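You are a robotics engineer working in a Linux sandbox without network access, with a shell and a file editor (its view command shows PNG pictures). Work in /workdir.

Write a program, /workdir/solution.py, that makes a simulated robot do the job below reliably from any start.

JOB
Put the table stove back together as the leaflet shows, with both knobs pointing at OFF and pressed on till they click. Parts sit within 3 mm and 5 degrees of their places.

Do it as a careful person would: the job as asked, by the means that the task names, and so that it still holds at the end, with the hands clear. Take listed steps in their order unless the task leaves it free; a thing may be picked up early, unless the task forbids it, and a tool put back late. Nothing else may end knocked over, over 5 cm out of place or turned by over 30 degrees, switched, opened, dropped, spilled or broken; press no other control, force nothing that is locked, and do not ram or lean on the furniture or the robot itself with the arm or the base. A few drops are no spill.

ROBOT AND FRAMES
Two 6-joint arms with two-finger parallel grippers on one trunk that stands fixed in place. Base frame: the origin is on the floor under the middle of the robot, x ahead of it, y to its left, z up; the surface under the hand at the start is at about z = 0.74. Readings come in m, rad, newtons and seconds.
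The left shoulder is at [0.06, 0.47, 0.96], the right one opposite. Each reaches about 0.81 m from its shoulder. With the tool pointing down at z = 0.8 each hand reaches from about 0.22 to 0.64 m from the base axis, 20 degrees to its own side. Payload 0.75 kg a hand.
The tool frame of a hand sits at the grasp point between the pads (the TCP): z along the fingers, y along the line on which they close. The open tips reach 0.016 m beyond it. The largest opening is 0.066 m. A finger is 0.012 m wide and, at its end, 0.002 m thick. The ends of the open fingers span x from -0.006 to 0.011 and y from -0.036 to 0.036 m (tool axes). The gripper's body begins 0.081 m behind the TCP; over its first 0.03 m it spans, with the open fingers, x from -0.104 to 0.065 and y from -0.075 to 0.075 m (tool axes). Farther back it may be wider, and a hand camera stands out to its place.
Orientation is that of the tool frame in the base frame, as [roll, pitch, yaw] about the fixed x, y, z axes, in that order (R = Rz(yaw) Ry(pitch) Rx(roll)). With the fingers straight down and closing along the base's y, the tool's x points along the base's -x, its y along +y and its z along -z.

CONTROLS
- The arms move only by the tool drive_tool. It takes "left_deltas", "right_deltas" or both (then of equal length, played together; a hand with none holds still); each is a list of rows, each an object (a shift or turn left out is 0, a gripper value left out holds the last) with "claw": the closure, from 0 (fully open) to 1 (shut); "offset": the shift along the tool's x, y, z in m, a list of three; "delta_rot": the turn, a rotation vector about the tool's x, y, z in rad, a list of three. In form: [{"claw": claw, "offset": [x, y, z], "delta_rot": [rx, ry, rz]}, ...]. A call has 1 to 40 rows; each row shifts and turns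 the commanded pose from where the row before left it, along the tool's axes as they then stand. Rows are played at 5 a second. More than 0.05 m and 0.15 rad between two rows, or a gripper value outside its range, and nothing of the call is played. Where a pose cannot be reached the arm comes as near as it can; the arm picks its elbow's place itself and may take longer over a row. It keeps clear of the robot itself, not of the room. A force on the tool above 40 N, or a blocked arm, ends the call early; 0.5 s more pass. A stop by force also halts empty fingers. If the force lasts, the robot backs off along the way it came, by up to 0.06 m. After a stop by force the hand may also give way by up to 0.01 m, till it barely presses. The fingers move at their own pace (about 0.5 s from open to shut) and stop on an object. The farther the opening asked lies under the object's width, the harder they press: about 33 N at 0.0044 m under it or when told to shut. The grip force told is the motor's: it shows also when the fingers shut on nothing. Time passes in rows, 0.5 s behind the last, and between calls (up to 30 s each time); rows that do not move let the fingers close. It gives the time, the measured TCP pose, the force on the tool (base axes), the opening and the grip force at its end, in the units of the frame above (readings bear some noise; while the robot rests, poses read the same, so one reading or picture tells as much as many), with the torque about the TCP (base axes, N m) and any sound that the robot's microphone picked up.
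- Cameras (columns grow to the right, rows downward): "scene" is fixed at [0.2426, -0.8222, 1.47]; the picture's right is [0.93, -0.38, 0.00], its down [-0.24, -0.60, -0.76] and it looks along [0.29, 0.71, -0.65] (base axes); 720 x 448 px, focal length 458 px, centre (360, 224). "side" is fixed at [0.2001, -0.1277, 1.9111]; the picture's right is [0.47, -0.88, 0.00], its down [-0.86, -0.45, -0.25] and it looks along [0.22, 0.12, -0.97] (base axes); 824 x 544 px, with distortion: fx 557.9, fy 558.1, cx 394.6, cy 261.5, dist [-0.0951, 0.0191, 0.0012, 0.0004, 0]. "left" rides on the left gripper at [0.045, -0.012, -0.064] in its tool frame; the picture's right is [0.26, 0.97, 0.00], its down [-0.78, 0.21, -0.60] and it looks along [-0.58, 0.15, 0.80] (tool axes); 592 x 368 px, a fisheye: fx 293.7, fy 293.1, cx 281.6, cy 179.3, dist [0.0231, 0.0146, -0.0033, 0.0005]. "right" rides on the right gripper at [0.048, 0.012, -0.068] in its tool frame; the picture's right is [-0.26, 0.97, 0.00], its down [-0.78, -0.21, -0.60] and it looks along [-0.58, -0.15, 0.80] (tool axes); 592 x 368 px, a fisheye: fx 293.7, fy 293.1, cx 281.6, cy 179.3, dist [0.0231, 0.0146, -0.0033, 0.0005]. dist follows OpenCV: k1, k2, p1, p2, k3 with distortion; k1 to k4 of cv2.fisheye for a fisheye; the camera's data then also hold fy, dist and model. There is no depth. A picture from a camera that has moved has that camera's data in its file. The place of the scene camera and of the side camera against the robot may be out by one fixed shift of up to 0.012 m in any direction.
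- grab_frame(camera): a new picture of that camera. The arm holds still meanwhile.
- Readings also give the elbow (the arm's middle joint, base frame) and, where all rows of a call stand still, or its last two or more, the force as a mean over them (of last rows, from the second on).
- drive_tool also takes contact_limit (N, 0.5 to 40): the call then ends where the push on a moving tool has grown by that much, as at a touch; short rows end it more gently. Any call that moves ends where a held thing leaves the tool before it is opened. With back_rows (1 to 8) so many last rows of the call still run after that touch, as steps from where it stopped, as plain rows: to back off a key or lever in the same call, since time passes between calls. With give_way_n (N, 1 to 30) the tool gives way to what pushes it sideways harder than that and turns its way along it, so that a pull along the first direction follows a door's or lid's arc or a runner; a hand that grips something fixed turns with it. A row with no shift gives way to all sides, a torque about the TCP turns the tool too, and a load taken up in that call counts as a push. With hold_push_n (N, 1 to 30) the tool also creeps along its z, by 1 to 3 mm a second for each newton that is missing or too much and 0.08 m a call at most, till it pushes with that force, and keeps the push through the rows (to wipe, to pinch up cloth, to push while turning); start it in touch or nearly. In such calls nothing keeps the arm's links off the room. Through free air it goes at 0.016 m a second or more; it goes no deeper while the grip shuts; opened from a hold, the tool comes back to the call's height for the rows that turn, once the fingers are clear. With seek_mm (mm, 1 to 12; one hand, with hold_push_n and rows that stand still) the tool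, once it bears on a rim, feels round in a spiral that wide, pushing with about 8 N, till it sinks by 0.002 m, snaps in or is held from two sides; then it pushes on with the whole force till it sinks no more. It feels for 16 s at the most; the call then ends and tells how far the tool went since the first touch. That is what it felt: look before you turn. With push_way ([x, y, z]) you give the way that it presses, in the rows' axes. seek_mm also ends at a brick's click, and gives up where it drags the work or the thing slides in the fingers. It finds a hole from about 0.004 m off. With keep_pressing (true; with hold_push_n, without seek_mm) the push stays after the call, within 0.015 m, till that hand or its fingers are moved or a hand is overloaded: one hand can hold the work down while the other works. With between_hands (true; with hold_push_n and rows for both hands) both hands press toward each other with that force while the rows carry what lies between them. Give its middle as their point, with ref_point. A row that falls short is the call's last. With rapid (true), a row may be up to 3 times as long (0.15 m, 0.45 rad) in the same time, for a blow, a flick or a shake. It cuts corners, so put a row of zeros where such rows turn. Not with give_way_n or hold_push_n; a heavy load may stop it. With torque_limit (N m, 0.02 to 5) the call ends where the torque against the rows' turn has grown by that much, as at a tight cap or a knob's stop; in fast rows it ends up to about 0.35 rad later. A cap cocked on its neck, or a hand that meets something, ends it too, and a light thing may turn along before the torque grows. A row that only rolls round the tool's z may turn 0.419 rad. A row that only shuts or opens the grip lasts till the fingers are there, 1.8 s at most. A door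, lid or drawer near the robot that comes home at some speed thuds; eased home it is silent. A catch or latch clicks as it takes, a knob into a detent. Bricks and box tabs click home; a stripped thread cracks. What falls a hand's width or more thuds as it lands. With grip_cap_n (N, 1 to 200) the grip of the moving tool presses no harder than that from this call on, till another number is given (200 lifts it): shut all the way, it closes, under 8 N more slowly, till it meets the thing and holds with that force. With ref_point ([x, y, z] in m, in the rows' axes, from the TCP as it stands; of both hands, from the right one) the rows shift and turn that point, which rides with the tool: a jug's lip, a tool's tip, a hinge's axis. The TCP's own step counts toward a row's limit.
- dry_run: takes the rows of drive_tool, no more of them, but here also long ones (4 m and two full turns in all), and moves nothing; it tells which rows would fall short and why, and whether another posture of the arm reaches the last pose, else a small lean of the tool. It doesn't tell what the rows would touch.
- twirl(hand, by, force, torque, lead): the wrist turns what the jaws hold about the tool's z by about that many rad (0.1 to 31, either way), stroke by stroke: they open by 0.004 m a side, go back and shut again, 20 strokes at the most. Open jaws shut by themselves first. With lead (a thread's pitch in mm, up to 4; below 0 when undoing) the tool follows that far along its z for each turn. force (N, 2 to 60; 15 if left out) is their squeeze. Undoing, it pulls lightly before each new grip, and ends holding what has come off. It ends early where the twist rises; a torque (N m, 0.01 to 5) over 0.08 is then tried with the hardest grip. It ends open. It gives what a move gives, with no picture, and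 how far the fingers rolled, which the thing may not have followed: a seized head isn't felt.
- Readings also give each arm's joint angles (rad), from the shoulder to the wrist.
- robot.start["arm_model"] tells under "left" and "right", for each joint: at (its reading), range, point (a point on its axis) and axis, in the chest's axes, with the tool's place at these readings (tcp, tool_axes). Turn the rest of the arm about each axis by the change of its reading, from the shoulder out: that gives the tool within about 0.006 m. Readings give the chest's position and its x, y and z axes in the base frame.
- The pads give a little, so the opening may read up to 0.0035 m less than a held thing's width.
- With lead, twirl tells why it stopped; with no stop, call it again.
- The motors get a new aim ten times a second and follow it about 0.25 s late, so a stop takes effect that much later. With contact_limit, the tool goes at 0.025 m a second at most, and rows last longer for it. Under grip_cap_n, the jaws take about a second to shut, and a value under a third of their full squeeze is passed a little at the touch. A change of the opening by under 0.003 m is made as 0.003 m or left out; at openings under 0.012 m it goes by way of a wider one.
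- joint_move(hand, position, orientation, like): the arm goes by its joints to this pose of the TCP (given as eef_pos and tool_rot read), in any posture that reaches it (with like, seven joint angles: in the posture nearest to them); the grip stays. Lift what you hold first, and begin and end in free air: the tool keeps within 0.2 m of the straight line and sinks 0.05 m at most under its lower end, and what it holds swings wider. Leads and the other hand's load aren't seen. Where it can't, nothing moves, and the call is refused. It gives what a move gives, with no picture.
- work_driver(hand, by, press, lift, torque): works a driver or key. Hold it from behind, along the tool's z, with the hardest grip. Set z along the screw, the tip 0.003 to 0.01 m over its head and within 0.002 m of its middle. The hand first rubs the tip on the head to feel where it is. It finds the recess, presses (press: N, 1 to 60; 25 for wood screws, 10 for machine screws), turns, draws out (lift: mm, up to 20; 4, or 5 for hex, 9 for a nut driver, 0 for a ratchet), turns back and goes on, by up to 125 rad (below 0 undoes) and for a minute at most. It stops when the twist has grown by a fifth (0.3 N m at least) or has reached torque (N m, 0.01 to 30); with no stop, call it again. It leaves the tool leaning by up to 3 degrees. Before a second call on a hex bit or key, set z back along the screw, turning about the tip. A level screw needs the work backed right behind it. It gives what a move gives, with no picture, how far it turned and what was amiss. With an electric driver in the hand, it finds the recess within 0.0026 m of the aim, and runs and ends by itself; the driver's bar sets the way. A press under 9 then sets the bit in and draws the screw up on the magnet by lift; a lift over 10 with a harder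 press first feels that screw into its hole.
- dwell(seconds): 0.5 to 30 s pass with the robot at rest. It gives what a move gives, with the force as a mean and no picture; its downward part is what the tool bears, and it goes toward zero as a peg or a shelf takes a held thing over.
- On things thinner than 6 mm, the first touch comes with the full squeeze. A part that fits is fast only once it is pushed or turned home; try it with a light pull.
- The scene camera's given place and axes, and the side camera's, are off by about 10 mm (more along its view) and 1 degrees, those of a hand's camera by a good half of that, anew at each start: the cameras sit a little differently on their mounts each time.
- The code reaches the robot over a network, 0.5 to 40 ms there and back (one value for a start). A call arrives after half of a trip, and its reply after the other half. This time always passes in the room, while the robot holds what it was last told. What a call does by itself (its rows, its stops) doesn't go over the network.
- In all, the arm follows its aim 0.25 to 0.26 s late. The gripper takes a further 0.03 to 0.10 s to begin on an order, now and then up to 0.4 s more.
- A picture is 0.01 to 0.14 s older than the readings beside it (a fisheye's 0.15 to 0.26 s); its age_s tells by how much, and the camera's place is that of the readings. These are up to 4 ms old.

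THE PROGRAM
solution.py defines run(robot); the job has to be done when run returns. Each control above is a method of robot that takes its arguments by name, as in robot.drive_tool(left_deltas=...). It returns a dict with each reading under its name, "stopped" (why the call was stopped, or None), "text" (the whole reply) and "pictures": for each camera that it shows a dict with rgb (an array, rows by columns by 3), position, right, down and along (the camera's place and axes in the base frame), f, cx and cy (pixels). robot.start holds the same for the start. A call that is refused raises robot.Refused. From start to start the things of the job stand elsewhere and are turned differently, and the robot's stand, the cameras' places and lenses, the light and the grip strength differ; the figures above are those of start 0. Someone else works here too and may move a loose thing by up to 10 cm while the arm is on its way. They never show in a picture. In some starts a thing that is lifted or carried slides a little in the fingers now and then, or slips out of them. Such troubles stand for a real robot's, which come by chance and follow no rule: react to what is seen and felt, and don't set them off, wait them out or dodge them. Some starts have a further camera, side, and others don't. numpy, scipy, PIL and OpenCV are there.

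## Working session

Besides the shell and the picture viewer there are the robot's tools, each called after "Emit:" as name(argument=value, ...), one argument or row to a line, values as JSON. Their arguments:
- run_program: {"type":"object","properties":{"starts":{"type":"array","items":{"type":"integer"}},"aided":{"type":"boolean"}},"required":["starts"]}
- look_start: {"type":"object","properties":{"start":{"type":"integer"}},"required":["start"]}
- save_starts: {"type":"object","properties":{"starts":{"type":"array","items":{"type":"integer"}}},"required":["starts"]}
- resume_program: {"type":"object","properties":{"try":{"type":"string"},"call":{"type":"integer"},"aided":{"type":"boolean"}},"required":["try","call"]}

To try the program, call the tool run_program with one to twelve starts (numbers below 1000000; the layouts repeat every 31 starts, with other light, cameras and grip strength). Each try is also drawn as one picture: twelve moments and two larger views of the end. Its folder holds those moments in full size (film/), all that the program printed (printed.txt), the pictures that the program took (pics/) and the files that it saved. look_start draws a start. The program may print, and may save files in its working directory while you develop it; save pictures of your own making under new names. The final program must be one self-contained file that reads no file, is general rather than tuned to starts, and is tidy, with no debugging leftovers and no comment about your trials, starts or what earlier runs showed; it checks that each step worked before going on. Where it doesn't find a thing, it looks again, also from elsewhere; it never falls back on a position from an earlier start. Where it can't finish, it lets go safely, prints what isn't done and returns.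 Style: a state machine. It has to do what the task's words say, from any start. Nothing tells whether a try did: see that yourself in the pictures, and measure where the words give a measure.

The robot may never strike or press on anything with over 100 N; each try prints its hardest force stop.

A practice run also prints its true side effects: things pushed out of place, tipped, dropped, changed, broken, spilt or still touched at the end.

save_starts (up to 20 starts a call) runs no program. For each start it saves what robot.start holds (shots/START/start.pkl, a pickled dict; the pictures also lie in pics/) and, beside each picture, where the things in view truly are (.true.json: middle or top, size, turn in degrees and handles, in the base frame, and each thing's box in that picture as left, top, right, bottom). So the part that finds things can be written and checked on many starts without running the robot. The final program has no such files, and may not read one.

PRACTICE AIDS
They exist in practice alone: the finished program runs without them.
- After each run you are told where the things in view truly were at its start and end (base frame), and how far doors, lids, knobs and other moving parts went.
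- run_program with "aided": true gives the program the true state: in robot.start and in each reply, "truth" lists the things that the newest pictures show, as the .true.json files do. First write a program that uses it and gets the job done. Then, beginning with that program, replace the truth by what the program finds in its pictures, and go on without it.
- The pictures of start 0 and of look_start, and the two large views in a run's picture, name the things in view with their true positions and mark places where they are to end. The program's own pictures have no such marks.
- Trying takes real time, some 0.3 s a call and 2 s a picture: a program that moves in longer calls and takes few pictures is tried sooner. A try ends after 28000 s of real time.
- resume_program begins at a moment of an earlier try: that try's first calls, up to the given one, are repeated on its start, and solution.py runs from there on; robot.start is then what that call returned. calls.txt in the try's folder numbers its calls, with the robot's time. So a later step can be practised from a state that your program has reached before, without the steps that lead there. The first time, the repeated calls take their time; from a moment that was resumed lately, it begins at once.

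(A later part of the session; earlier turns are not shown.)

Emit:
run_program(
  starts=[208,209,210,211,212,213,214,215,216,217,218,219],
)

```text
start 208: the program ran to its end; ended at 858 s after 557 calls; force stops 0; side effects: none; picture: runs/075_start208/film.png
truly, at the start (base frame, m): table stove middle [0.51, 0.1, 0.782], turned -90.0 degrees; drip bowl middle [0.383, 0.531, 0.757], turned -36.0 degrees; pan support middle [0.598, 0.545, 0.766], turned -92.0 degrees; small burner middle [0.314, 0.291, 0.768], turned -119.0 degrees; small burner cap middle [0.304, 0.191, 0.755], turned -88.0 degrees; drip bowl middle [0.328, -0.333, 0.757], turned -145.0 degrees; pan support middle [0.59, -0.242, 0.767], turned 93.0 degrees; large burner middle [0.317, -0.143, 0.765], turned -53.0 degrees; large burner cap middle [0.311, 0.011, 0.755], turned -88.0 degrees; stove knob middle [0.306, 0.132, 0.762], turned -123.0 degrees; stove knob middle [0.309, 0.07, 0.762], turned -53.0 degrees; long white board middle [0.478, 0.476, 0.744], turned -92.0 degrees; narrow white board middle [0.307, 0.101, 0.744], turned -88.0 degrees; long grey board middle [0.466, -0.258, 0.744], turned -90.0 degrees
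truly, at the end (base frame, m): table stove middle [0.51, 0.1, 0.782], turned -90.0 degrees; drip bowl middle [0.534, 0.222, 0.8], turned -125.0 degrees; pan support middle [0.536, 0.221, 0.827], turned -135.0 degrees; small burner middle [0.536, 0.222, 0.805], turned -155.0 degrees; small burner cap middle [0.535, 0.223, 0.826], turned -88.0 degrees; drip bowl middle [0.536, -0.023, 0.8], turned 94.0 degrees; pan support middle [0.535, -0.021, 0.827], turned 135.0 degrees; large burner middle [0.535, -0.022, 0.805], turned 24.0 degrees; large burner cap middle [0.535, -0.022, 0.826], turned -118.0 degrees; stove knob middle [0.414, 0.133, 0.824], turned -89.0 degrees; stove knob middle [0.414, 0.067, 0.824], turned -91.0 degrees; long white board middle [0.481, 0.469, 0.744], turned -90.0 degrees; long grey board middle [0.467, -0.258, 0.744], turned -90.0 degrees; folded orange t-shirt middle [0.605, -0.475, 0.771], turned -89.0 degrees; white cake box right front ear middle [0.361, 0.749, 0.741], turned to -0.0 degrees (shut 90.0, open 0.0); folded grey t-shirt middle [0.615, -0.471, 0.75], turned -91.0 degrees
truly, parts that move: white cake box right side turns from 90 (shut) to 0 (open) degrees: -0 at the start, -0 to -0 on the way, -0 at the end; white cake box right back ear turns from 90 (shut) to 0 (open) degrees: 0 at the start, 0 to 0 on the way, 0 at the end; white cake box right front ear turns from 90 (shut) to 0 (open) degrees: -0 at the start, -0 to -0 on the way, -0 at the end; white cake box right lid wing turns from 90 (shut) to 0 (open) degrees: 0 at the start, 0 to 0 on the way, 0 at the end

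start 209: the program ran to its end; ended at 914 s after 615 calls; force stops 0; side effects: none; picture: runs/075_start209/film.png
truly, at the start (base frame, m): table stove middle [0.56, 0.05, 0.782], turned -90.0 degrees; drip bowl middle [0.38, 0.441, 0.757], turned -179.0 degrees; pan support middle [0.681, 0.473, 0.766], turned 156.0 degrees; small burner middle [0.307, 0.238, 0.764], turned 87.0 degrees; small burner cap middle [0.342, 0.154, 0.755], turned -13.0 degrees; drip bowl middle [0.41, -0.315, 0.757], turned -90.0 degrees; pan support middle [0.598, -0.315, 0.767], turned -45.0 degrees; large burner middle [0.363, -0.192, 0.765], turned -116.0 degrees; large burner cap middle [0.365, -0.04, 0.755], turned -90.0 degrees; stove knob middle [0.365, 0.081, 0.762], turned -125.0 degrees; stove knob middle [0.365, 0.019, 0.762], turned -55.0 degrees; narrow white board middle [0.365, 0.05, 0.744], turned -90.0 degrees
truly, at the end (base frame, m): table stove middle [0.56, 0.05, 0.782], turned -90.0 degrees; drip bowl middle [0.586, 0.172, 0.8], turned 146.0 degrees; pan support middle [0.585, 0.172, 0.827], turned 135.0 degrees; small burner middle [0.586, 0.172, 0.805], turned -127.0 degrees; small burner cap middle [0.586, 0.173, 0.826], turned 36.0 degrees; drip bowl middle [0.585, -0.071, 0.8], turned -35.0 degrees; pan support middle [0.585, -0.072, 0.827], turned -45.0 degrees; large burner middle [0.586, -0.072, 0.805], turned 21.0 degrees; large burner cap middle [0.586, -0.072, 0.826], turned -80.0 degrees; stove knob middle [0.464, 0.083, 0.824], turned -90.0 degrees; stove knob middle [0.464, 0.017, 0.824], turned -91.0 degrees; long white board middle [0.52, 0.453, 0.744], turned -94.0 degrees; white cake box right front ear middle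 [0.411, 0.699, 0.741], turned to -0.0 degrees (shut 90.0, open 0.0); long grey board middle [0.51, -0.315, 0.744], turned -90.0 degrees; white cake box right side middle [0.518, 0.699, 0.741], turned to -0.0 degrees (shut 90.0, open 0.0); folded orange t-shirt middle [0.655, -0.525, 0.771], turned -89.0 degrees
truly, parts that move: white cake box right side turns from 90 (shut) to 0 (open) degrees: -0 at the start, -0 to -0 on the way, -0 at the end; white cake box right back ear turns from 90 (shut) to 0 (open) degrees: 0 at the start, 0 to 0 on the way, 0 at the end; white cake box right front ear turns from 90 (shut) to 0 (open) degrees: -0 at the start, -0 to -0 on the way, -0 at the end; white cake box inner wall turns from 90 (shut) to 0 (open) degrees: -0 at the start, -0 to -0 on the way, -0 at the end; white cake box right lid wing turns from 90 (shut) to 0 (open) degrees: 0 at the start, 0 to 0 on the way, 0 at the end; white cake box front wall turns from 90 (shut) to 0 (open) degrees: -0 at the start, -0 to -0 on the way, -0 at the end; white cake box wall top turns from 90 (shut) to 0 (open) degrees: -0 at the start, -0 to -0 on the way, -0 at the end

start 210: the program ran to its end; ended at 856 s after 572 calls; force stops 0; side effects: none; picture: runs/075_start210/film.png
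truly, at the start (base frame, m): table stove middle [0.51, -0.05, 0.782], turned -90.0 degrees; drip bowl middle [0.39, 0.338, 0.757], turned -85.0 degrees; pan support middle [0.618, 0.371, 0.767], turned -7.0 degrees; small burner middle [0.289, 0.146, 0.768], turned 53.0 degrees; small burner cap middle [0.315, 0.04, 0.755], turned -90.0 degrees; drip bowl middle [0.36, -0.415, 0.757], turned -90.0 degrees; pan support middle [0.548, -0.415, 0.767], turned -45.0 degrees; large burner middle [0.288, -0.247, 0.768], turned -14.0 degrees; large burner cap middle [0.315, -0.14, 0.755], turned -90.0 degrees; stove knob middle [0.315, -0.019, 0.762], turned -125.0 degrees; stove knob middle [0.315, -0.081, 0.762], turned -55.0 degrees; narrow white board middle [0.315, -0.05, 0.744], turned -90.0 degrees; long white board middle [0.49, 0.346, 0.744], turned -85.0 degrees; long grey board middle [0.46, -0.415, 0.744], turned -90.0 degrees
truly, at the end (base frame, m): table stove middle [0.51, -0.05, 0.782], turned -90.0 degrees; drip bowl middle [0.537, 0.072, 0.8], turned 115.0 degrees; pan support middle [0.536, 0.072, 0.827], turned -45.0 degrees; small burner middle [0.536, 0.072, 0.805], turned 112.0 degrees; small burner cap middle [0.536, 0.072, 0.826], turned -61.0 degrees; drip bowl middle [0.537, -0.171, 0.8], turned -115.0 degrees; pan support middle [0.535, -0.172, 0.827], turned -45.0 degrees; large burner middle [0.536, -0.172, 0.805], turned 15.0 degrees; large burner cap middle [0.536, -0.172, 0.826], turned -60.0 degrees; stove knob middle [0.414, -0.017, 0.824], turned -91.0 degrees; stove knob middle [0.414, -0.083, 0.824], turned -89.0 degrees; white cake box right front ear middle [0.361, 0.599, 0.741], turned to -0.0 degrees (shut 90.0, open 0.0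); long grey board middle [0.46, -0.415, 0.744], turned -90.0 degrees; white cake box right side middle [0.468, 0.599, 0.741], turned to -0.0 degrees (shut 90.0, open 0.0); long white board middle [0.49, 0.346, 0.744], turned -85.0 degrees; white cake box inner wall middle [0.308, 0.71, 0.741], turned to -0.0 degrees (shut 90.0, open 0.0)
truly, parts that move: white cake box right side turns from 90 (shut) to 0 (open) degrees: -0 at the start, -0 to -0 on the way, -0 at the end; white cake box right front ear turns from 90 (shut) to 0 (open) degrees: -0 at the start, -0 to -0 on the way, -0 at the end; white cake box inner wall turns from 90 (shut) to 0 (open) degrees: -0 at the start, -0 to -0 on the way, -0 at the end; white cake box right back ear turns from 90 (shut) to 0 (open) degrees: 0 at the start, 0 to 0 on the way, 0 at the end; white cake box right lid wing turns from 90 (shut) to 0 (open) degrees: 0 at the start, 0 to 0 on the way, 0 at the end

start 211: the program ran to its end; ended at 907 s after 592 calls; force stops 0; side effects: none; picture: runs/075_start211/film.png
truly, at the start (base frame, m): table stove middle [0.56, 0.0, 0.782], turned -90.0 degrees; drip bowl middle [0.416, 0.39, 0.757], turned -93.0 degrees; pan support middle [0.668, 0.444, 0.765], turned 17.0 degrees; small burner middle [0.346, 0.153, 0.768], turned 5.0 degrees; small burner cap middle [0.365, 0.09, 0.755], turned -90.0 degrees; drip bowl middle [0.359, -0.434, 0.757], turned 168.0 degrees; pan support middle [0.598, -0.365, 0.767], turned -45.0 degrees; large burner middle [0.338, -0.238, 0.764], turned -180.0 degrees; large burner cap middle [0.356, -0.11, 0.755], turned 1.0 degrees; stove knob middle [0.365, 0.031, 0.762], turned -125.0 degrees; stove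 knob middle [0.365, -0.031, 0.762], turned -55.0 degrees; narrow white board middle [0.365, 0.0, 0.744], turned -90.0 degrees; long grey board middle [0.51, -0.365, 0.744], turned -90.0 degrees; long white board middle [0.516, 0.384, 0.744], turned -93.0 degrees
truly, at the end (base frame, m): table stove middle [0.56, 0.0, 0.782], turned -90.0 degrees; drip bowl middle [0.586, 0.122, 0.8], turned 115.0 degrees; pan support middle [0.586, 0.122, 0.827], turned -45.0 degrees; small burner middle [0.586, 0.122, 0.805], turned -16.0 degrees; small burner cap middle [0.586, 0.122, 0.826], turned -70.0 degrees; drip bowl middle [0.586, -0.122, 0.8], turned -26.0 degrees; pan support middle [0.586, -0.122, 0.827], turned -45.0 degrees; large burner middle [0.586, -0.122, 0.805], turned -60.0 degrees; large burner cap middle [0.586, -0.122, 0.826], turned 12.0 degrees; stove knob middle [0.464, 0.033, 0.824], turned -90.0 degrees; stove knob middle [0.464, -0.033, 0.824], turned -90.0 degrees; white cake box right front ear middle [0.411, 0.649, 0.741], turned to -0.0 degrees (shut 90.0, open 0.0); long white board middle [0.516, 0.384, 0.744], turned -93.0 degrees; long grey board middle [0.51, -0.365, 0.744], turned -90.0 degrees; white cake box right side middle [0.518, 0.649, 0.741], turned to -0.0 degrees (shut 90.0, open 0.0); white cake box inner wall middle [0.358, 0.76, 0.741], turned to -0.0 degrees (shut 90.0, open 0.0)
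truly, parts that move: white cake box right side turns from 90 (shut) to 0 (open) degrees: -0 at the start, -0 to -0 on the way, -0 at the end; white cake box right front ear turns from 90 (shut) to 0 (open) degrees: -0 at the start, -0 to -0 on the way, -0 at the end; white cake box inner wall turns from 90 (shut) to 0 (open) degrees: -0 at the start, -0 to -0 on the way, -0 at the end; white cake box right back ear turns from 90 (shut) to 0 (open) degrees: 0 at the start, 0 to 0 on the way, 0 at the end; white cake box right lid wing turns from 90 (shut) to 0 (open) degrees: 0 at the start, 0 to 0 on the way, 0 at the end

start 212: the program ran to its end; ended at 901 s after 605 calls; force stops 0; side effects: none; picture: runs/075_start212/film.png
truly, at the start (base frame, m): table stove middle [0.51, 0.0, 0.782], turned -90.0 degrees; drip bowl middle [0.347, 0.43, 0.757], turned -171.0 degrees; pan support middle [0.64, 0.411, 0.767], turned 50.0 degrees; small burner middle [0.308, 0.247, 0.762], turned -168.0 degrees; small burner cap middle [0.316, 0.093, 0.755], turned -93.0 degrees; drip bowl middle [0.36, -0.365, 0.757], turned -90.0 degrees; pan support middle [0.548, -0.365, 0.767], turned -45.0 degrees; large burner middle [0.323, -0.24, 0.76], turned -161.0 degrees; large burner cap middle [0.295, -0.138, 0.755], turned -172.0 degrees; stove knob middle [0.313, 0.034, 0.762], turned -128.0 degrees; stove knob middle [0.31, -0.028, 0.762], turned -58.0 degrees; narrow white board middle [0.311, 0.003, 0.744], turned -93.0 degrees
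truly, at the end (base frame, m): table stove middle [0.51, 0.0, 0.782], turned -90.0 degrees; drip bowl middle [0.536, 0.121, 0.8], turned -65.0 degrees; pan support middle [0.535, 0.122, 0.827], turned 45.0 degrees; small burner middle [0.536, 0.122, 0.805], turned 86.0 degrees; small burner cap middle [0.536, 0.121, 0.826], turned -90.0 degrees; drip bowl middle [0.537, -0.121, 0.8], turned -115.0 degrees; pan support middle [0.537, -0.123, 0.827], turned -45.0 degrees; large burner middle [0.536, -0.122, 0.805], turned 170.0 degrees; large burner cap middle [0.535, -0.122, 0.826], turned 117.0 degrees; stove knob middle [0.414, 0.033, 0.824], turned -90.0 degrees; stove knob middle [0.414, -0.033, 0.824], turned -90.0 degrees; long grey board middle [0.46, -0.365, 0.744], turned -90.0 degrees; white cake box right front ear middle [0.361, 0.649, 0.741], turned to -0.0 degrees (shut 90.0, open 0.0); long white board middle [0.481, 0.388, 0.744], turned -84.0 degrees; white cake box right side middle [0.468, 0.649, 0.741], turned to -0.0 degrees (shut 90.0, open 0.0); white cake box inner wall middle [0.308, 0.76, 0.741], turned to -0.0 degrees (shut 90.0, open 0.0)
truly, parts that move: white cake box right side turns from 90 (shut) to 0 (open) degrees: -0 at the start, -0 to -0 on the way, -0 at the end; white cake box right front ear turns from 90 (shut) to 0 (open) degrees: -0 at the start, -0 to -0 on the way, -0 at the end; white cake box inner wall turns from 90 (shut) to 0 (open) degrees: -0 at the start, -0 to -0 on the way, -0 at the end; white cake box right back ear turns from 90 (shut) to 0 (open) degrees: 0 at the start, 0 to 0 on the way, 0 at the end; white cake box right lid wing turns from 90 (shut) to 0 (open) degrees: 0 at the start, 0 to 0 on the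 way, 0 at the end; white cake box back wall turns from 90 (shut) to 0 (open) degrees: 0 at the start, 0 to 0 on the way, 0 at the end
left small cap: the grip missed

start 213: the program ran to its end; ended at 871 s after 565 calls; force stops 0; side effects: none; picture: runs/075_start213/film.png
truly, at the start (base frame, m): table stove middle [0.56, 0.0, 0.782], turned -90.0 degrees; drip bowl middle [0.387, 0.397, 0.757], turned -91.0 degrees; pan support middle [0.65, 0.382, 0.767], turned -179.0 degrees; small burner middle [0.379, 0.247, 0.76], turned -8.0 degrees; small burner cap middle [0.363, 0.087, 0.755], turned -92.0 degrees; drip bowl middle [0.378, -0.435, 0.757], turned 175.0 degrees; pan support middle [0.598, -0.365, 0.767], turned -45.0 degrees; large burner middle [0.368, -0.19, 0.768], turned 155.0 degrees; large burner cap middle [0.357, -0.093, 0.755], turned -92.0 degrees; stove knob middle [0.361, 0.028, 0.762], turned -127.0 degrees; stove knob middle [0.359, -0.034, 0.762], turned -57.0 degrees; narrow white board middle [0.36, -0.003, 0.744], turned -92.0 degrees; long white board middle [0.487, 0.395, 0.744], turned -91.0 degrees
truly, at the end (base frame, m): table stove middle [0.56, 0.0, 0.782], turned -90.0 degrees; drip bowl middle [0.585, 0.123, 0.8], turned 4.0 degrees; pan support middle [0.586, 0.122, 0.827], turned 135.0 degrees; small burner middle [0.586, 0.122, 0.805], turned -54.0 degrees; small burner cap middle [0.586, 0.122, 0.826], turned -72.0 degrees; drip bowl middle [0.584, -0.121, 0.8], turned 96.0 degrees; pan support middle [0.585, -0.123, 0.827], turned -45.0 degrees; large burner middle [0.586, -0.122, 0.805], turned -34.0 degrees; large burner cap middle [0.586, -0.122, 0.826], turned -121.0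 degrees; stove knob middle [0.464, 0.033, 0.824], turned -90.0 degrees; stove knob middle [0.464, -0.033, 0.824], turned -90.0 degrees; long white board middle [0.487, 0.395, 0.744], turned -91.0 degrees; white cake box right front ear middle [0.411, 0.649, 0.741], turned to -0.0 degrees (shut 90.0, open 0.0); long grey board middle [0.51, -0.365, 0.744], turned -90.0 degrees; white cake box right side middle [0.518, 0.649, 0.741], turned to -0.0 degrees (shut 90.0, open 0.0); white cake box inner wall middle [0.358, 0.76, 0.741], turned to -0.0 degrees (shut 90.0, open 0.0)
truly, parts that move: white cake box right side turns from 90 (shut) to 0 (open) degrees: -0 at the start, -0 to -0 on the way, -0 at the end; white cake box right back ear turns from 90 (shut) to 0 (open) degrees: 0 at the start, 0 to 0 on the way, 0 at the end; white cake box right front ear turns from 90 (shut) to 0 (open) degrees: -0 at the start, -0 to -0 on the way, -0 at the end; white cake box inner wall turns from 90 (shut) to 0 (open) degrees: -0 at the start, -0 to -0 on the way, -0 at the end; white cake box right lid wing turns from 90 (shut) to 0 (open) degrees: 0 at the start, 0 to 0 on the way, 0 at the end
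right large burner: stopped in row 2 (right hand): the held thing left the tool; the commanded pose is now the measured one

start 214: the program ran to its end; ended at 891 s after 585 calls; force stops 0; side effects: none; picture: runs/075_start214/film.png
truly, at the start (base frame, m): table stove middle [0.51, 0.05, 0.782], turned -90.0 degrees; drip bowl middle [0.351, 0.448, 0.757], turned 88.0 degrees; pan support middle [0.61, 0.497, 0.767], turned 97.0 degrees; small burner middle [0.296, 0.205, 0.768], turned -118.0 degrees; small burner cap middle [0.315, 0.134, 0.755], turned -88.0 degrees; drip bowl middle [0.36, -0.315, 0.757], turned -90.0 degrees; pan support middle [0.548, -0.315, 0.767], turned -45.0 degrees; large burner middle [0.297, -0.142, 0.768], turned 138.0 degrees; large burner cap middle [0.321, -0.046, 0.755], turned -88.0 degrees; stove knob middle [0.317, 0.075, 0.762], turned -123.0 degrees; stove knob middle [0.319, 0.013, 0.762], turned -53.0 degrees; narrow white board middle [0.318, 0.044, 0.744], turned -88.0 degrees; long grey board middle [0.46, -0.315, 0.744], turned -90.0 degrees
truly, at the end (base frame, m): table stove middle [0.51, 0.05, 0.782], turned -90.0 degrees; drip bowl middle [0.536, 0.172, 0.8], turned -64.0 degrees; pan support middle [0.535, 0.171, 0.827], turned 45.0 degrees; small burner middle [0.536, 0.172, 0.805], turned -68.0 degrees; small burner cap middle [0.535, 0.171, 0.826], turned -48.0 degrees; drip bowl middle [0.535, -0.072, 0.8], turned -115.0 degrees; pan support middle [0.536, -0.073, 0.827], turned -45.0 degrees; large burner middle [0.536, -0.072, 0.805], turned 169.0 degrees; large burner cap middle [0.535, -0.072, 0.826], turned -88.0 degrees; stove knob middle [0.414, 0.083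, 0.824], turned -91.0 degrees; stove knob middle [0.414, 0.017, 0.824], turned -90.0 degrees; long white board middle [0.48, 0.448, 0.744], turned -77.0 degrees; long grey board middle [0.46, -0.315, 0.744], turned -90.0 degrees; white cake box right front ear middle [0.361, 0.699, 0.741], turned to -0.0 degrees (shut 90.0, open 0.0); folded orange t-shirt middle [0.605, -0.525, 0.771], turned -89.0 degrees; white cake box right side middle [0.468, 0.699, 0.741], turned to -0.0 degrees (shut 90.0, open 0.0)
truly, parts that move: white cake box right side turns from 90 (shut) to 0 (open) degrees: -0 at the start, -0 to -0 on the way, -0 at the end; white cake box right back ear turns from 90 (shut) to 0 (open) degrees: 0 at the start, 0 to 0 on the way, 0 at the end; white cake box right front ear turns from 90 (shut) to 0 (open) degrees: -0 at the start, -0 to -0 on the way, -0 at the end; white cake box inner wall turns from 90 (shut) to 0 (open) degrees: -0 at the start, -0 to -0 on the way, -0 at the end; white cake box right lid wing turns from 90 (shut) to 0 (open) degrees: 0 at the start, 0 to 0 on the way, 0 at the end

start 215: the program ran to its end; ended at 967 s after 614 calls; force stops 0; side effects: none; picture: runs/075_start215/film.png
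truly, at the start (base frame, m): table stove middle [0.56, 0.0, 0.782], turned -90.0 degrees; drip bowl middle [0.393, 0.376, 0.757], turned -94.0 degrees; pan support middle [0.7, 0.396, 0.765], turned 99.0 degrees; small burner middle [0.321, 0.253, 0.76], turned 58.0 degrees; small burner cap middle [0.362, 0.116, 0.755], turned -117.0 degrees; drip bowl middle [0.362, -0.371, 0.757], turned 11.0 degrees; pan support middle [0.598, -0.365, 0.767], turned -45.0 degrees; large burner middle [0.366, -0.226, 0.76], turned 165.0 degrees; large burner cap middle [0.367, -0.142, 0.755], turned 0.0 degrees; stove knob middle [0.364, 0.033, 0.762], turned -128.0 degrees; stove knob middle [0.361, -0.028, 0.762], turned -58.0 degrees; narrow white board middle [0.362, 0.003, 0.744], turned -93.0 degrees; long grey board middle [0.51, -0.365, 0.744], turned -90.0 degrees; long white board middle [0.528, 0.369, 0.744], turned -91.0 degrees
truly, at the end (base frame, m): table stove middle [0.56, 0.0, 0.782], turned -90.0 degrees; drip bowl middle [0.586, 0.121, 0.8], turned -4.0 degrees; pan support middle [0.586, 0.122, 0.827], turned 45.0 degrees; small burner middle [0.586, 0.122, 0.805], turned -140.0 degrees; small burner cap middle [0.586, 0.123, 0.826], turned -138.0 degrees; drip bowl middle [0.585, -0.123, 0.8], turned -95.0 degrees; pan support middle [0.586, -0.123, 0.827], turned -45.0 degrees; large burner middle [0.586, -0.121, 0.805], turned 105.0 degrees; large burner cap middle [0.586, -0.122, 0.826], turned 20.0 degrees; stove knob middle [0.464, 0.033, 0.824], turned -89.0 degrees; stove knob middle [0.464, -0.033, 0.824], turned -90.0 degrees; white cake box right front ear middle [0.411, 0.65, 0.741], turned to -0.0 degrees (shut 90.0, open 0.0); long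 grey board middle [0.51, -0.365, 0.744], turned -90.0 degrees; long white board middle [0.529, 0.369, 0.744], turned -91.0 degrees; white cake box right side middle [0.518, 0.65, 0.741], turned to -0.0 degrees (shut 90.0, open 0.0); white cake box inner wall middle [0.358, 0.76, 0.741], turned to -0.0 degrees (shut 90.0, open 0.0)
truly, parts that move: white cake box right side turns from 90 (shut) to 0 (open) degrees: -0 at the start, -0 to -0 on the way, -0 at the end; white cake box right back ear turns from 90 (shut) to 0 (open) degrees: 0 at the start, 0 to 0 on the way, 0 at the end; white cake box right front ear turns from 90 (shut) to 0 (open) degrees: -0 at the start, -0 to -0 on the way, -0 at the end; white cake box inner wall turns from 90 (shut) to 0 (open) degrees: -0 at the start, -0 to -0 on the way, -0 at the end; white cake box right lid wing turns from 90 (shut) to 0 (open) degrees: 0 at the start, 0 to 0 on the way, 0 at the end

start 216: the program ran to its end; ended at 881 s after 603 calls; force stops 0; side effects: none; picture: runs/075_start216/film.png
truly, at the start (base frame, m): table stove middle [0.56, 0.0, 0.782], turned -90.0 degrees; drip bowl middle [0.426, 0.478, 0.757], turned -78.0 degrees; pan support middle [0.664, 0.397, 0.767], turned 85.0 degrees; small burner middle [0.372, 0.205, 0.768], turned -167.0 degrees; small burner cap middle [0.368, 0.086, 0.755], turned -91.0 degrees; drip bowl middle [0.41, -0.365, 0.757], turned -90.0 degrees; pan support middle [0.598, -0.365, 0.767], turned -45.0 degrees; large burner middle [0.331, -0.201, 0.768], turned -52.0 degrees; large burner cap middle [0.365, -0.094, 0.755], turned -91.0 degrees; stove knob middle [0.367, 0.027, 0.762], turned -126.0 degrees; stove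 knob middle [0.366, -0.035, 0.762], turned -56.0 degrees; narrow white board middle [0.366, -0.004, 0.744], turned -91.0 degrees; long white board middle [0.5, 0.394, 0.744], turned -84.0 degrees; long grey board middle [0.51, -0.365, 0.744], turned -90.0 degrees
truly, at the end (base frame, m): table stove middle [0.56, 0.0, 0.782], turned -90.0 degrees; drip bowl middle [0.586, 0.122, 0.8], turned 26.0 degrees; pan support middle [0.585, 0.122, 0.827], turned 45.0 degrees; small burner middle [0.586, 0.122, 0.805], turned -118.0 degrees; small burner cap middle [0.586, 0.122, 0.826], turned -72.0 degrees; drip bowl middle [0.585, -0.122, 0.8], turned -115.0 degrees; pan support middle [0.586, -0.12, 0.827], turned -44.0 degrees; large burner middle [0.586, -0.122, 0.805], turned -13.0 degrees; large burner cap middle [0.586, -0.123, 0.826], turned -108.0 degrees; stove knob middle [0.464, 0.033, 0.824], turned -90.0 degrees; stove knob middle [0.464, -0.033, 0.824], turned -90.0 degrees; long white board middle [0.5, 0.394, 0.744], turned -84.0 degrees; white cake box right front ear middle [0.411, 0.649, 0.741], turned to -0.0 degrees (shut 90.0, open 0.0); long grey board middle [0.51, -0.365, 0.744], turned -90.0 degrees; white cake box right side middle [0.518, 0.649, 0.741], turned to -0.0 degrees (shut 90.0, open 0.0); white cake box inner wall middle [0.358, 0.76, 0.741], turned to -0.0 degrees (shut 90.0, open 0.0)
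truly, parts that move: white cake box right side turns from 90 (shut) to 0 (open) degrees: -0 at the start, -0 to -0 on the way, -0 at the end; white cake box right front ear turns from 90 (shut) to 0 (open) degrees: -0 at the start, -0 to -0 on the way, -0 at the end; white cake box inner wall turns from 90 (shut) to 0 (open) degrees: -0 at the start, -0 to -0 on the way, -0 at the end; white cake box right back ear turns from 90 (shut) to 0 (open) degrees: 0 at the start, 0 to 0 on the way, 0 at the end; white cake box right lid wing turns from 90 (shut) to 0 (open) degrees: 0 at the start, 0 to 0 on the way, 0 at the end

start 217: the program ran to its end; ended at 861 s after 577 calls; force stops 0; side effects: none; picture: runs/075_start217/film.png
truly, at the start (base frame, m): table stove middle [0.51, 0.0, 0.782], turned -90.0 degrees; drip bowl middle [0.347, 0.428, 0.757], turned 95.0 degrees; pan support middle [0.583, 0.419, 0.767], turned 115.0 degrees; small burner middle [0.328, 0.196, 0.768], turned -175.0 degrees; small burner cap middle [0.281, 0.108, 0.755], turned -98.0 degrees; drip bowl middle [0.37, -0.421, 0.757], turned 103.0 degrees; pan support middle [0.645, -0.341, 0.767], turned -179.0 degrees; large burner middle [0.308, -0.199, 0.768], turned -23.0 degrees; large burner cap middle [0.315, -0.09, 0.755], turned -90.0 degrees; stove knob middle [0.315, 0.031, 0.762], turned -125.0 degrees; stove knob middle [0.315, -0.031, 0.762], turned -55.0 degrees; narrow white board middle [0.315, 0.0, 0.744], turned -90.0 degrees; long grey board middle [0.488, -0.358, 0.744], turned -90.0 degrees; long white board middle [0.462, 0.403, 0.744], turned -97.0 degrees
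truly, at the end (base frame, m): table stove middle [0.51, 0.0, 0.782], turned -90.0 degrees; drip bowl middle [0.537, 0.122, 0.8], turned -3.0 degrees; pan support middle [0.535, 0.122, 0.827], turned 45.0 degrees; small burner middle [0.536, 0.122, 0.805], turned -93.0 degrees; small burner cap middle [0.536, 0.122, 0.826], turned -7.0 degrees; drip bowl middle [0.535, -0.12, 0.8], turned 5.0 degrees; pan support middle [0.537, -0.123, 0.827], turned -135.0 degrees; large burner middle [0.536, -0.122, 0.805], turned -63.0 degrees; large burner cap middle [0.536, -0.122, 0.826], turned -120.0 degrees; stove knob middle [0.414, 0.033, 0.824], turned -90.0 degrees; stove knob middle [0.414, -0.033, 0.824], turned -90.0 degrees; long white board middle [0.462, 0.403, 0.744], turned -97.0 degrees; white cake box right front ear middle [0.361, 0.649, 0.741], turned to -0.0 degrees (shut 90.0, open 0.0); long grey board middle [0.488, -0.358, 0.744], turned -90.0 degrees; white cake box right side middle [0.468, 0.649, 0.741], turned to -0.0 degrees (shut 90.0, open 0.0); folded orange t-shirt middle [0.605, -0.575, 0.771], turned -89.0 degrees
truly, parts that move: white cake box right side turns from 90 (shut) to 0 (open) degrees: -0 at the start, -0 to -0 on the way, -0 at the end; white cake box right front ear turns from 90 (shut) to 0 (open) degrees: -0 at the start, -0 to -0 on the way, -0 at the end; white cake box inner wall turns from 90 (shut) to 0 (open) degrees: -0 at the start, -0 to -0 on the way, -0 at the end; white cake box right back ear turns from 90 (shut) to 0 (open) degrees: 0 at the start, 0 to 0 on the way, 0 at the end; white cake box right lid wing turns from 90 (shut) to 0 (open) degrees: 0 at the start, 0 to 0 on the way, 0 at the end

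start 218: the program ran to its end; ended at 839 s after 562 calls; force stops 0; side effects: none; picture: runs/075_start218/film.png
truly, at the start (base frame, m): table stove middle [0.56, 0.0, 0.782], turned -90.0 degrees; drip bowl middle [0.364, 0.4, 0.757], turned -98.0 degrees; pan support middle [0.641, 0.361, 0.767], turned 2.0 degrees; small burner middle [0.325, 0.242, 0.76], turned 127.0 degrees; small burner cap middle [0.348, 0.137, 0.755], turned -19.0 degrees; drip bowl middle [0.41, -0.365, 0.757], turned -90.0 degrees; pan support middle [0.642, -0.352, 0.767], turned -91.0 degrees; large burner middle [0.391, -0.234, 0.763], turned -135.0 degrees; large burner cap middle [0.371, -0.086, 0.755], turned -89.0 degrees; stove knob middle [0.368, 0.035, 0.762], turned -124.0 degrees; stove knob middle [0.37, -0.027, 0.762], turned -54.0 degrees; narrow white board middle [0.369, 0.004, 0.744], turned -89.0 degrees; long white board middle [0.509, 0.381, 0.744], turned -88.0 degrees; long grey board middle [0.51, -0.365, 0.744], turned -90.0 degrees
truly, at the end (base frame, m): table stove middle [0.56, 0.0, 0.782], turned -90.0 degrees; drip bowl middle [0.585, 0.122, 0.8], turned 115.0 degrees; pan support middle [0.586, 0.122, 0.827], turned -45.0 degrees; small burner middle [0.586, 0.122, 0.805], turned -104.0 degrees; small burner cap middle [0.585, 0.122, 0.826], turned -59.0 degrees; drip bowl middle [0.585, -0.122, 0.8], turned -128.0 degrees; pan support middle [0.585, -0.122, 0.827], turned -46.0 degrees; large burner middle [0.586, -0.122, 0.805], turned -56.0 degrees; large burner cap middle [0.586, -0.122, 0.826], turned -88.0 degrees; stove knob middle [0.464, 0.033, 0.824], turned -90.0 degrees; stove knob middle [0.464, -0.033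, 0.824], turned -90.0 degrees; white cake box right front ear middle [0.411, 0.649, 0.741], turned to -0.0 degrees (shut 90.0, open 0.0); long white board middle [0.509, 0.381, 0.744], turned -88.0 degrees; long grey board middle [0.51, -0.365, 0.744], turned -90.0 degrees; white cake box right side middle [0.518, 0.649, 0.741], turned to -0.0 degrees (shut 90.0, open 0.0); white cake box inner wall middle [0.358, 0.76, 0.741], turned to -0.0 degrees (shut 90.0, open 0.0)
truly, parts that move: white cake box right side turns from 90 (shut) to 0 (open) degrees: -0 at the start, -0 to -0 on the way, -0 at the end; white cake box right front ear turns from 90 (shut) to 0 (open) degrees: -0 at the start, -0 to -0 on the way, -0 at the end; white cake box inner wall turns from 90 (shut) to 0 (open) degrees: -0 at the start, -0 to -0 on the way, -0 at the end; white cake box right back ear turns from 90 (shut) to 0 (open) degrees: 0 at the start, 0 to 0 on the way, 0 at the end; white cake box right lid wing turns from 90 (shut) to 0 (open) degrees: 0 at the start, 0 to 0 on the way, 0 at the end

start 219: the program ran to its end; ended at 1106 s after 703 calls; force stops 0; side effects: none; picture: runs/075_start219/film.png
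truly, at the start (base frame, m): table stove middle [0.61, -0.05, 0.782], turned -90.0 degrees; drip bowl middle [0.479, 0.446, 0.757], turned -162.0 degrees; pan support middle [0.753, 0.387, 0.765], turned 125.0 degrees; small burner middle [0.407, 0.186, 0.76], turned 140.0 degrees; small burner cap middle [0.366, 0.051, 0.751], turned -133.0 degrees; drip bowl middle [0.46, -0.415, 0.757], turned -90.0 degrees; pan support middle [0.648, -0.415, 0.767], turned -45.0 degrees; large burner middle [0.403, -0.298, 0.766], turned -151.0 degrees; large burner cap middle [0.415, -0.14, 0.755], turned -90.0 degrees; stove knob middle [0.415, -0.019, 0.762], turned -125.0 degrees; stove knob middle [0.415, -0.081, 0.762], turned -55.0 degrees; narrow white board middle [0.415, -0.05, 0.744], turned -90.0 degrees; long white board middle [0.599, 0.339, 0.744], turned -99.0 degrees
truly, at the end (base frame, m): table stove middle [0.61, -0.05, 0.782], turned -90.0 degrees; drip bowl middle [0.635, 0.071, 0.8], turned 57.0 degrees; pan support middle [0.635, 0.072, 0.827], turned 45.0 degrees; small burner middle [0.637, 0.072, 0.805], turned -46.0 degrees; small burner cap middle [0.637, 0.072, 0.826], turned -2.0 degrees; drip bowl middle [0.635, -0.172, 0.8], turned -135.0 degrees; pan support middle [0.635, -0.172, 0.827], turned -45.0 degrees; large burner middle [0.636, -0.172, 0.805], turned -14.0 degrees; large burner cap middle [0.635, -0.172, 0.826], turned -110.0 degrees; stove knob middle [0.514, -0.017, 0.824], turned -89.0 degrees; stove knob middle [0.514, -0.083, 0.824], turned -90.0 degrees; white cake box right front ear middle [0.461, 0.599, 0.741], turned to -0.0 degrees (shut 90.0, open 0.0); long grey board middle [0.56, -0.415, 0.744], turned -90.0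 degrees; white cake box inner wall middle [0.408, 0.71, 0.741], turned to -0.0 degrees (shut 90.0, open 0.0); white cake box wall top middle [0.435, 0.71, 0.741], turned to -0.0 degrees (shut 90.0, open 0.0); white cake box front wall middle [0.463, 0.71, 0.741], turned to -0.0 degrees (shut 90.0, open 0.0)
truly, parts that move: white cake box right side turns from 90 (shut) to 0 (open) degrees: -0 at the start, -0 to -0 on the way, -0 at the end; white cake box right back ear turns from 90 (shut) to 0 (open) degrees: 0 at the start, 0 to 0 on the way, 0 at the end; white cake box right front ear turns from 90 (shut) to 0 (open) degrees: -0 at the start, -0 to -0 on the way, -0 at the end; white cake box inner wall turns from 90 (shut) to 0 (open) degrees: -0 at the start, -0 to -0 on the way, -0 at the end; white cake box wall top turns from 90 (shut) to 0 (open) degrees: -0 at the start, -0 to -0 on the way, -0 at the end; white cake box front wall turns from 90 (shut) to 0 (open) degrees: -0 at the start, -0 to -0 on the way, -0 at the end; white cake box right lid wing turns from 90 (shut) to 0 (open) degrees: 0 at the start, 0 to 0 on the way, 0 at the end
```

```bash
cd /workdir/dev; mv try_075 good_075; ls /workdir/runs/075_start213 /workdir/runs/075_start213/film | head -40; cat /workdir/runs/075_start21[239]/printed.txt
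```

```text
/workdir/runs/075_start213:
calls.txt
film
film.png
pics
printed.txt
solution.py

/workdir/runs/075_start213/film:
00_0s.png
01_23s.png
02_72s.png
03_107s.png
04_151s.png
05_217s.png
06_298s.png
07_370s.png
08_510s.png
09_630s.png
10_822s.png
11_871s.png
left small cap: the grip missed
right large burner: stopped in row 2 (right hand): the held thing left the tool; the commanded pose is now the measured one
```

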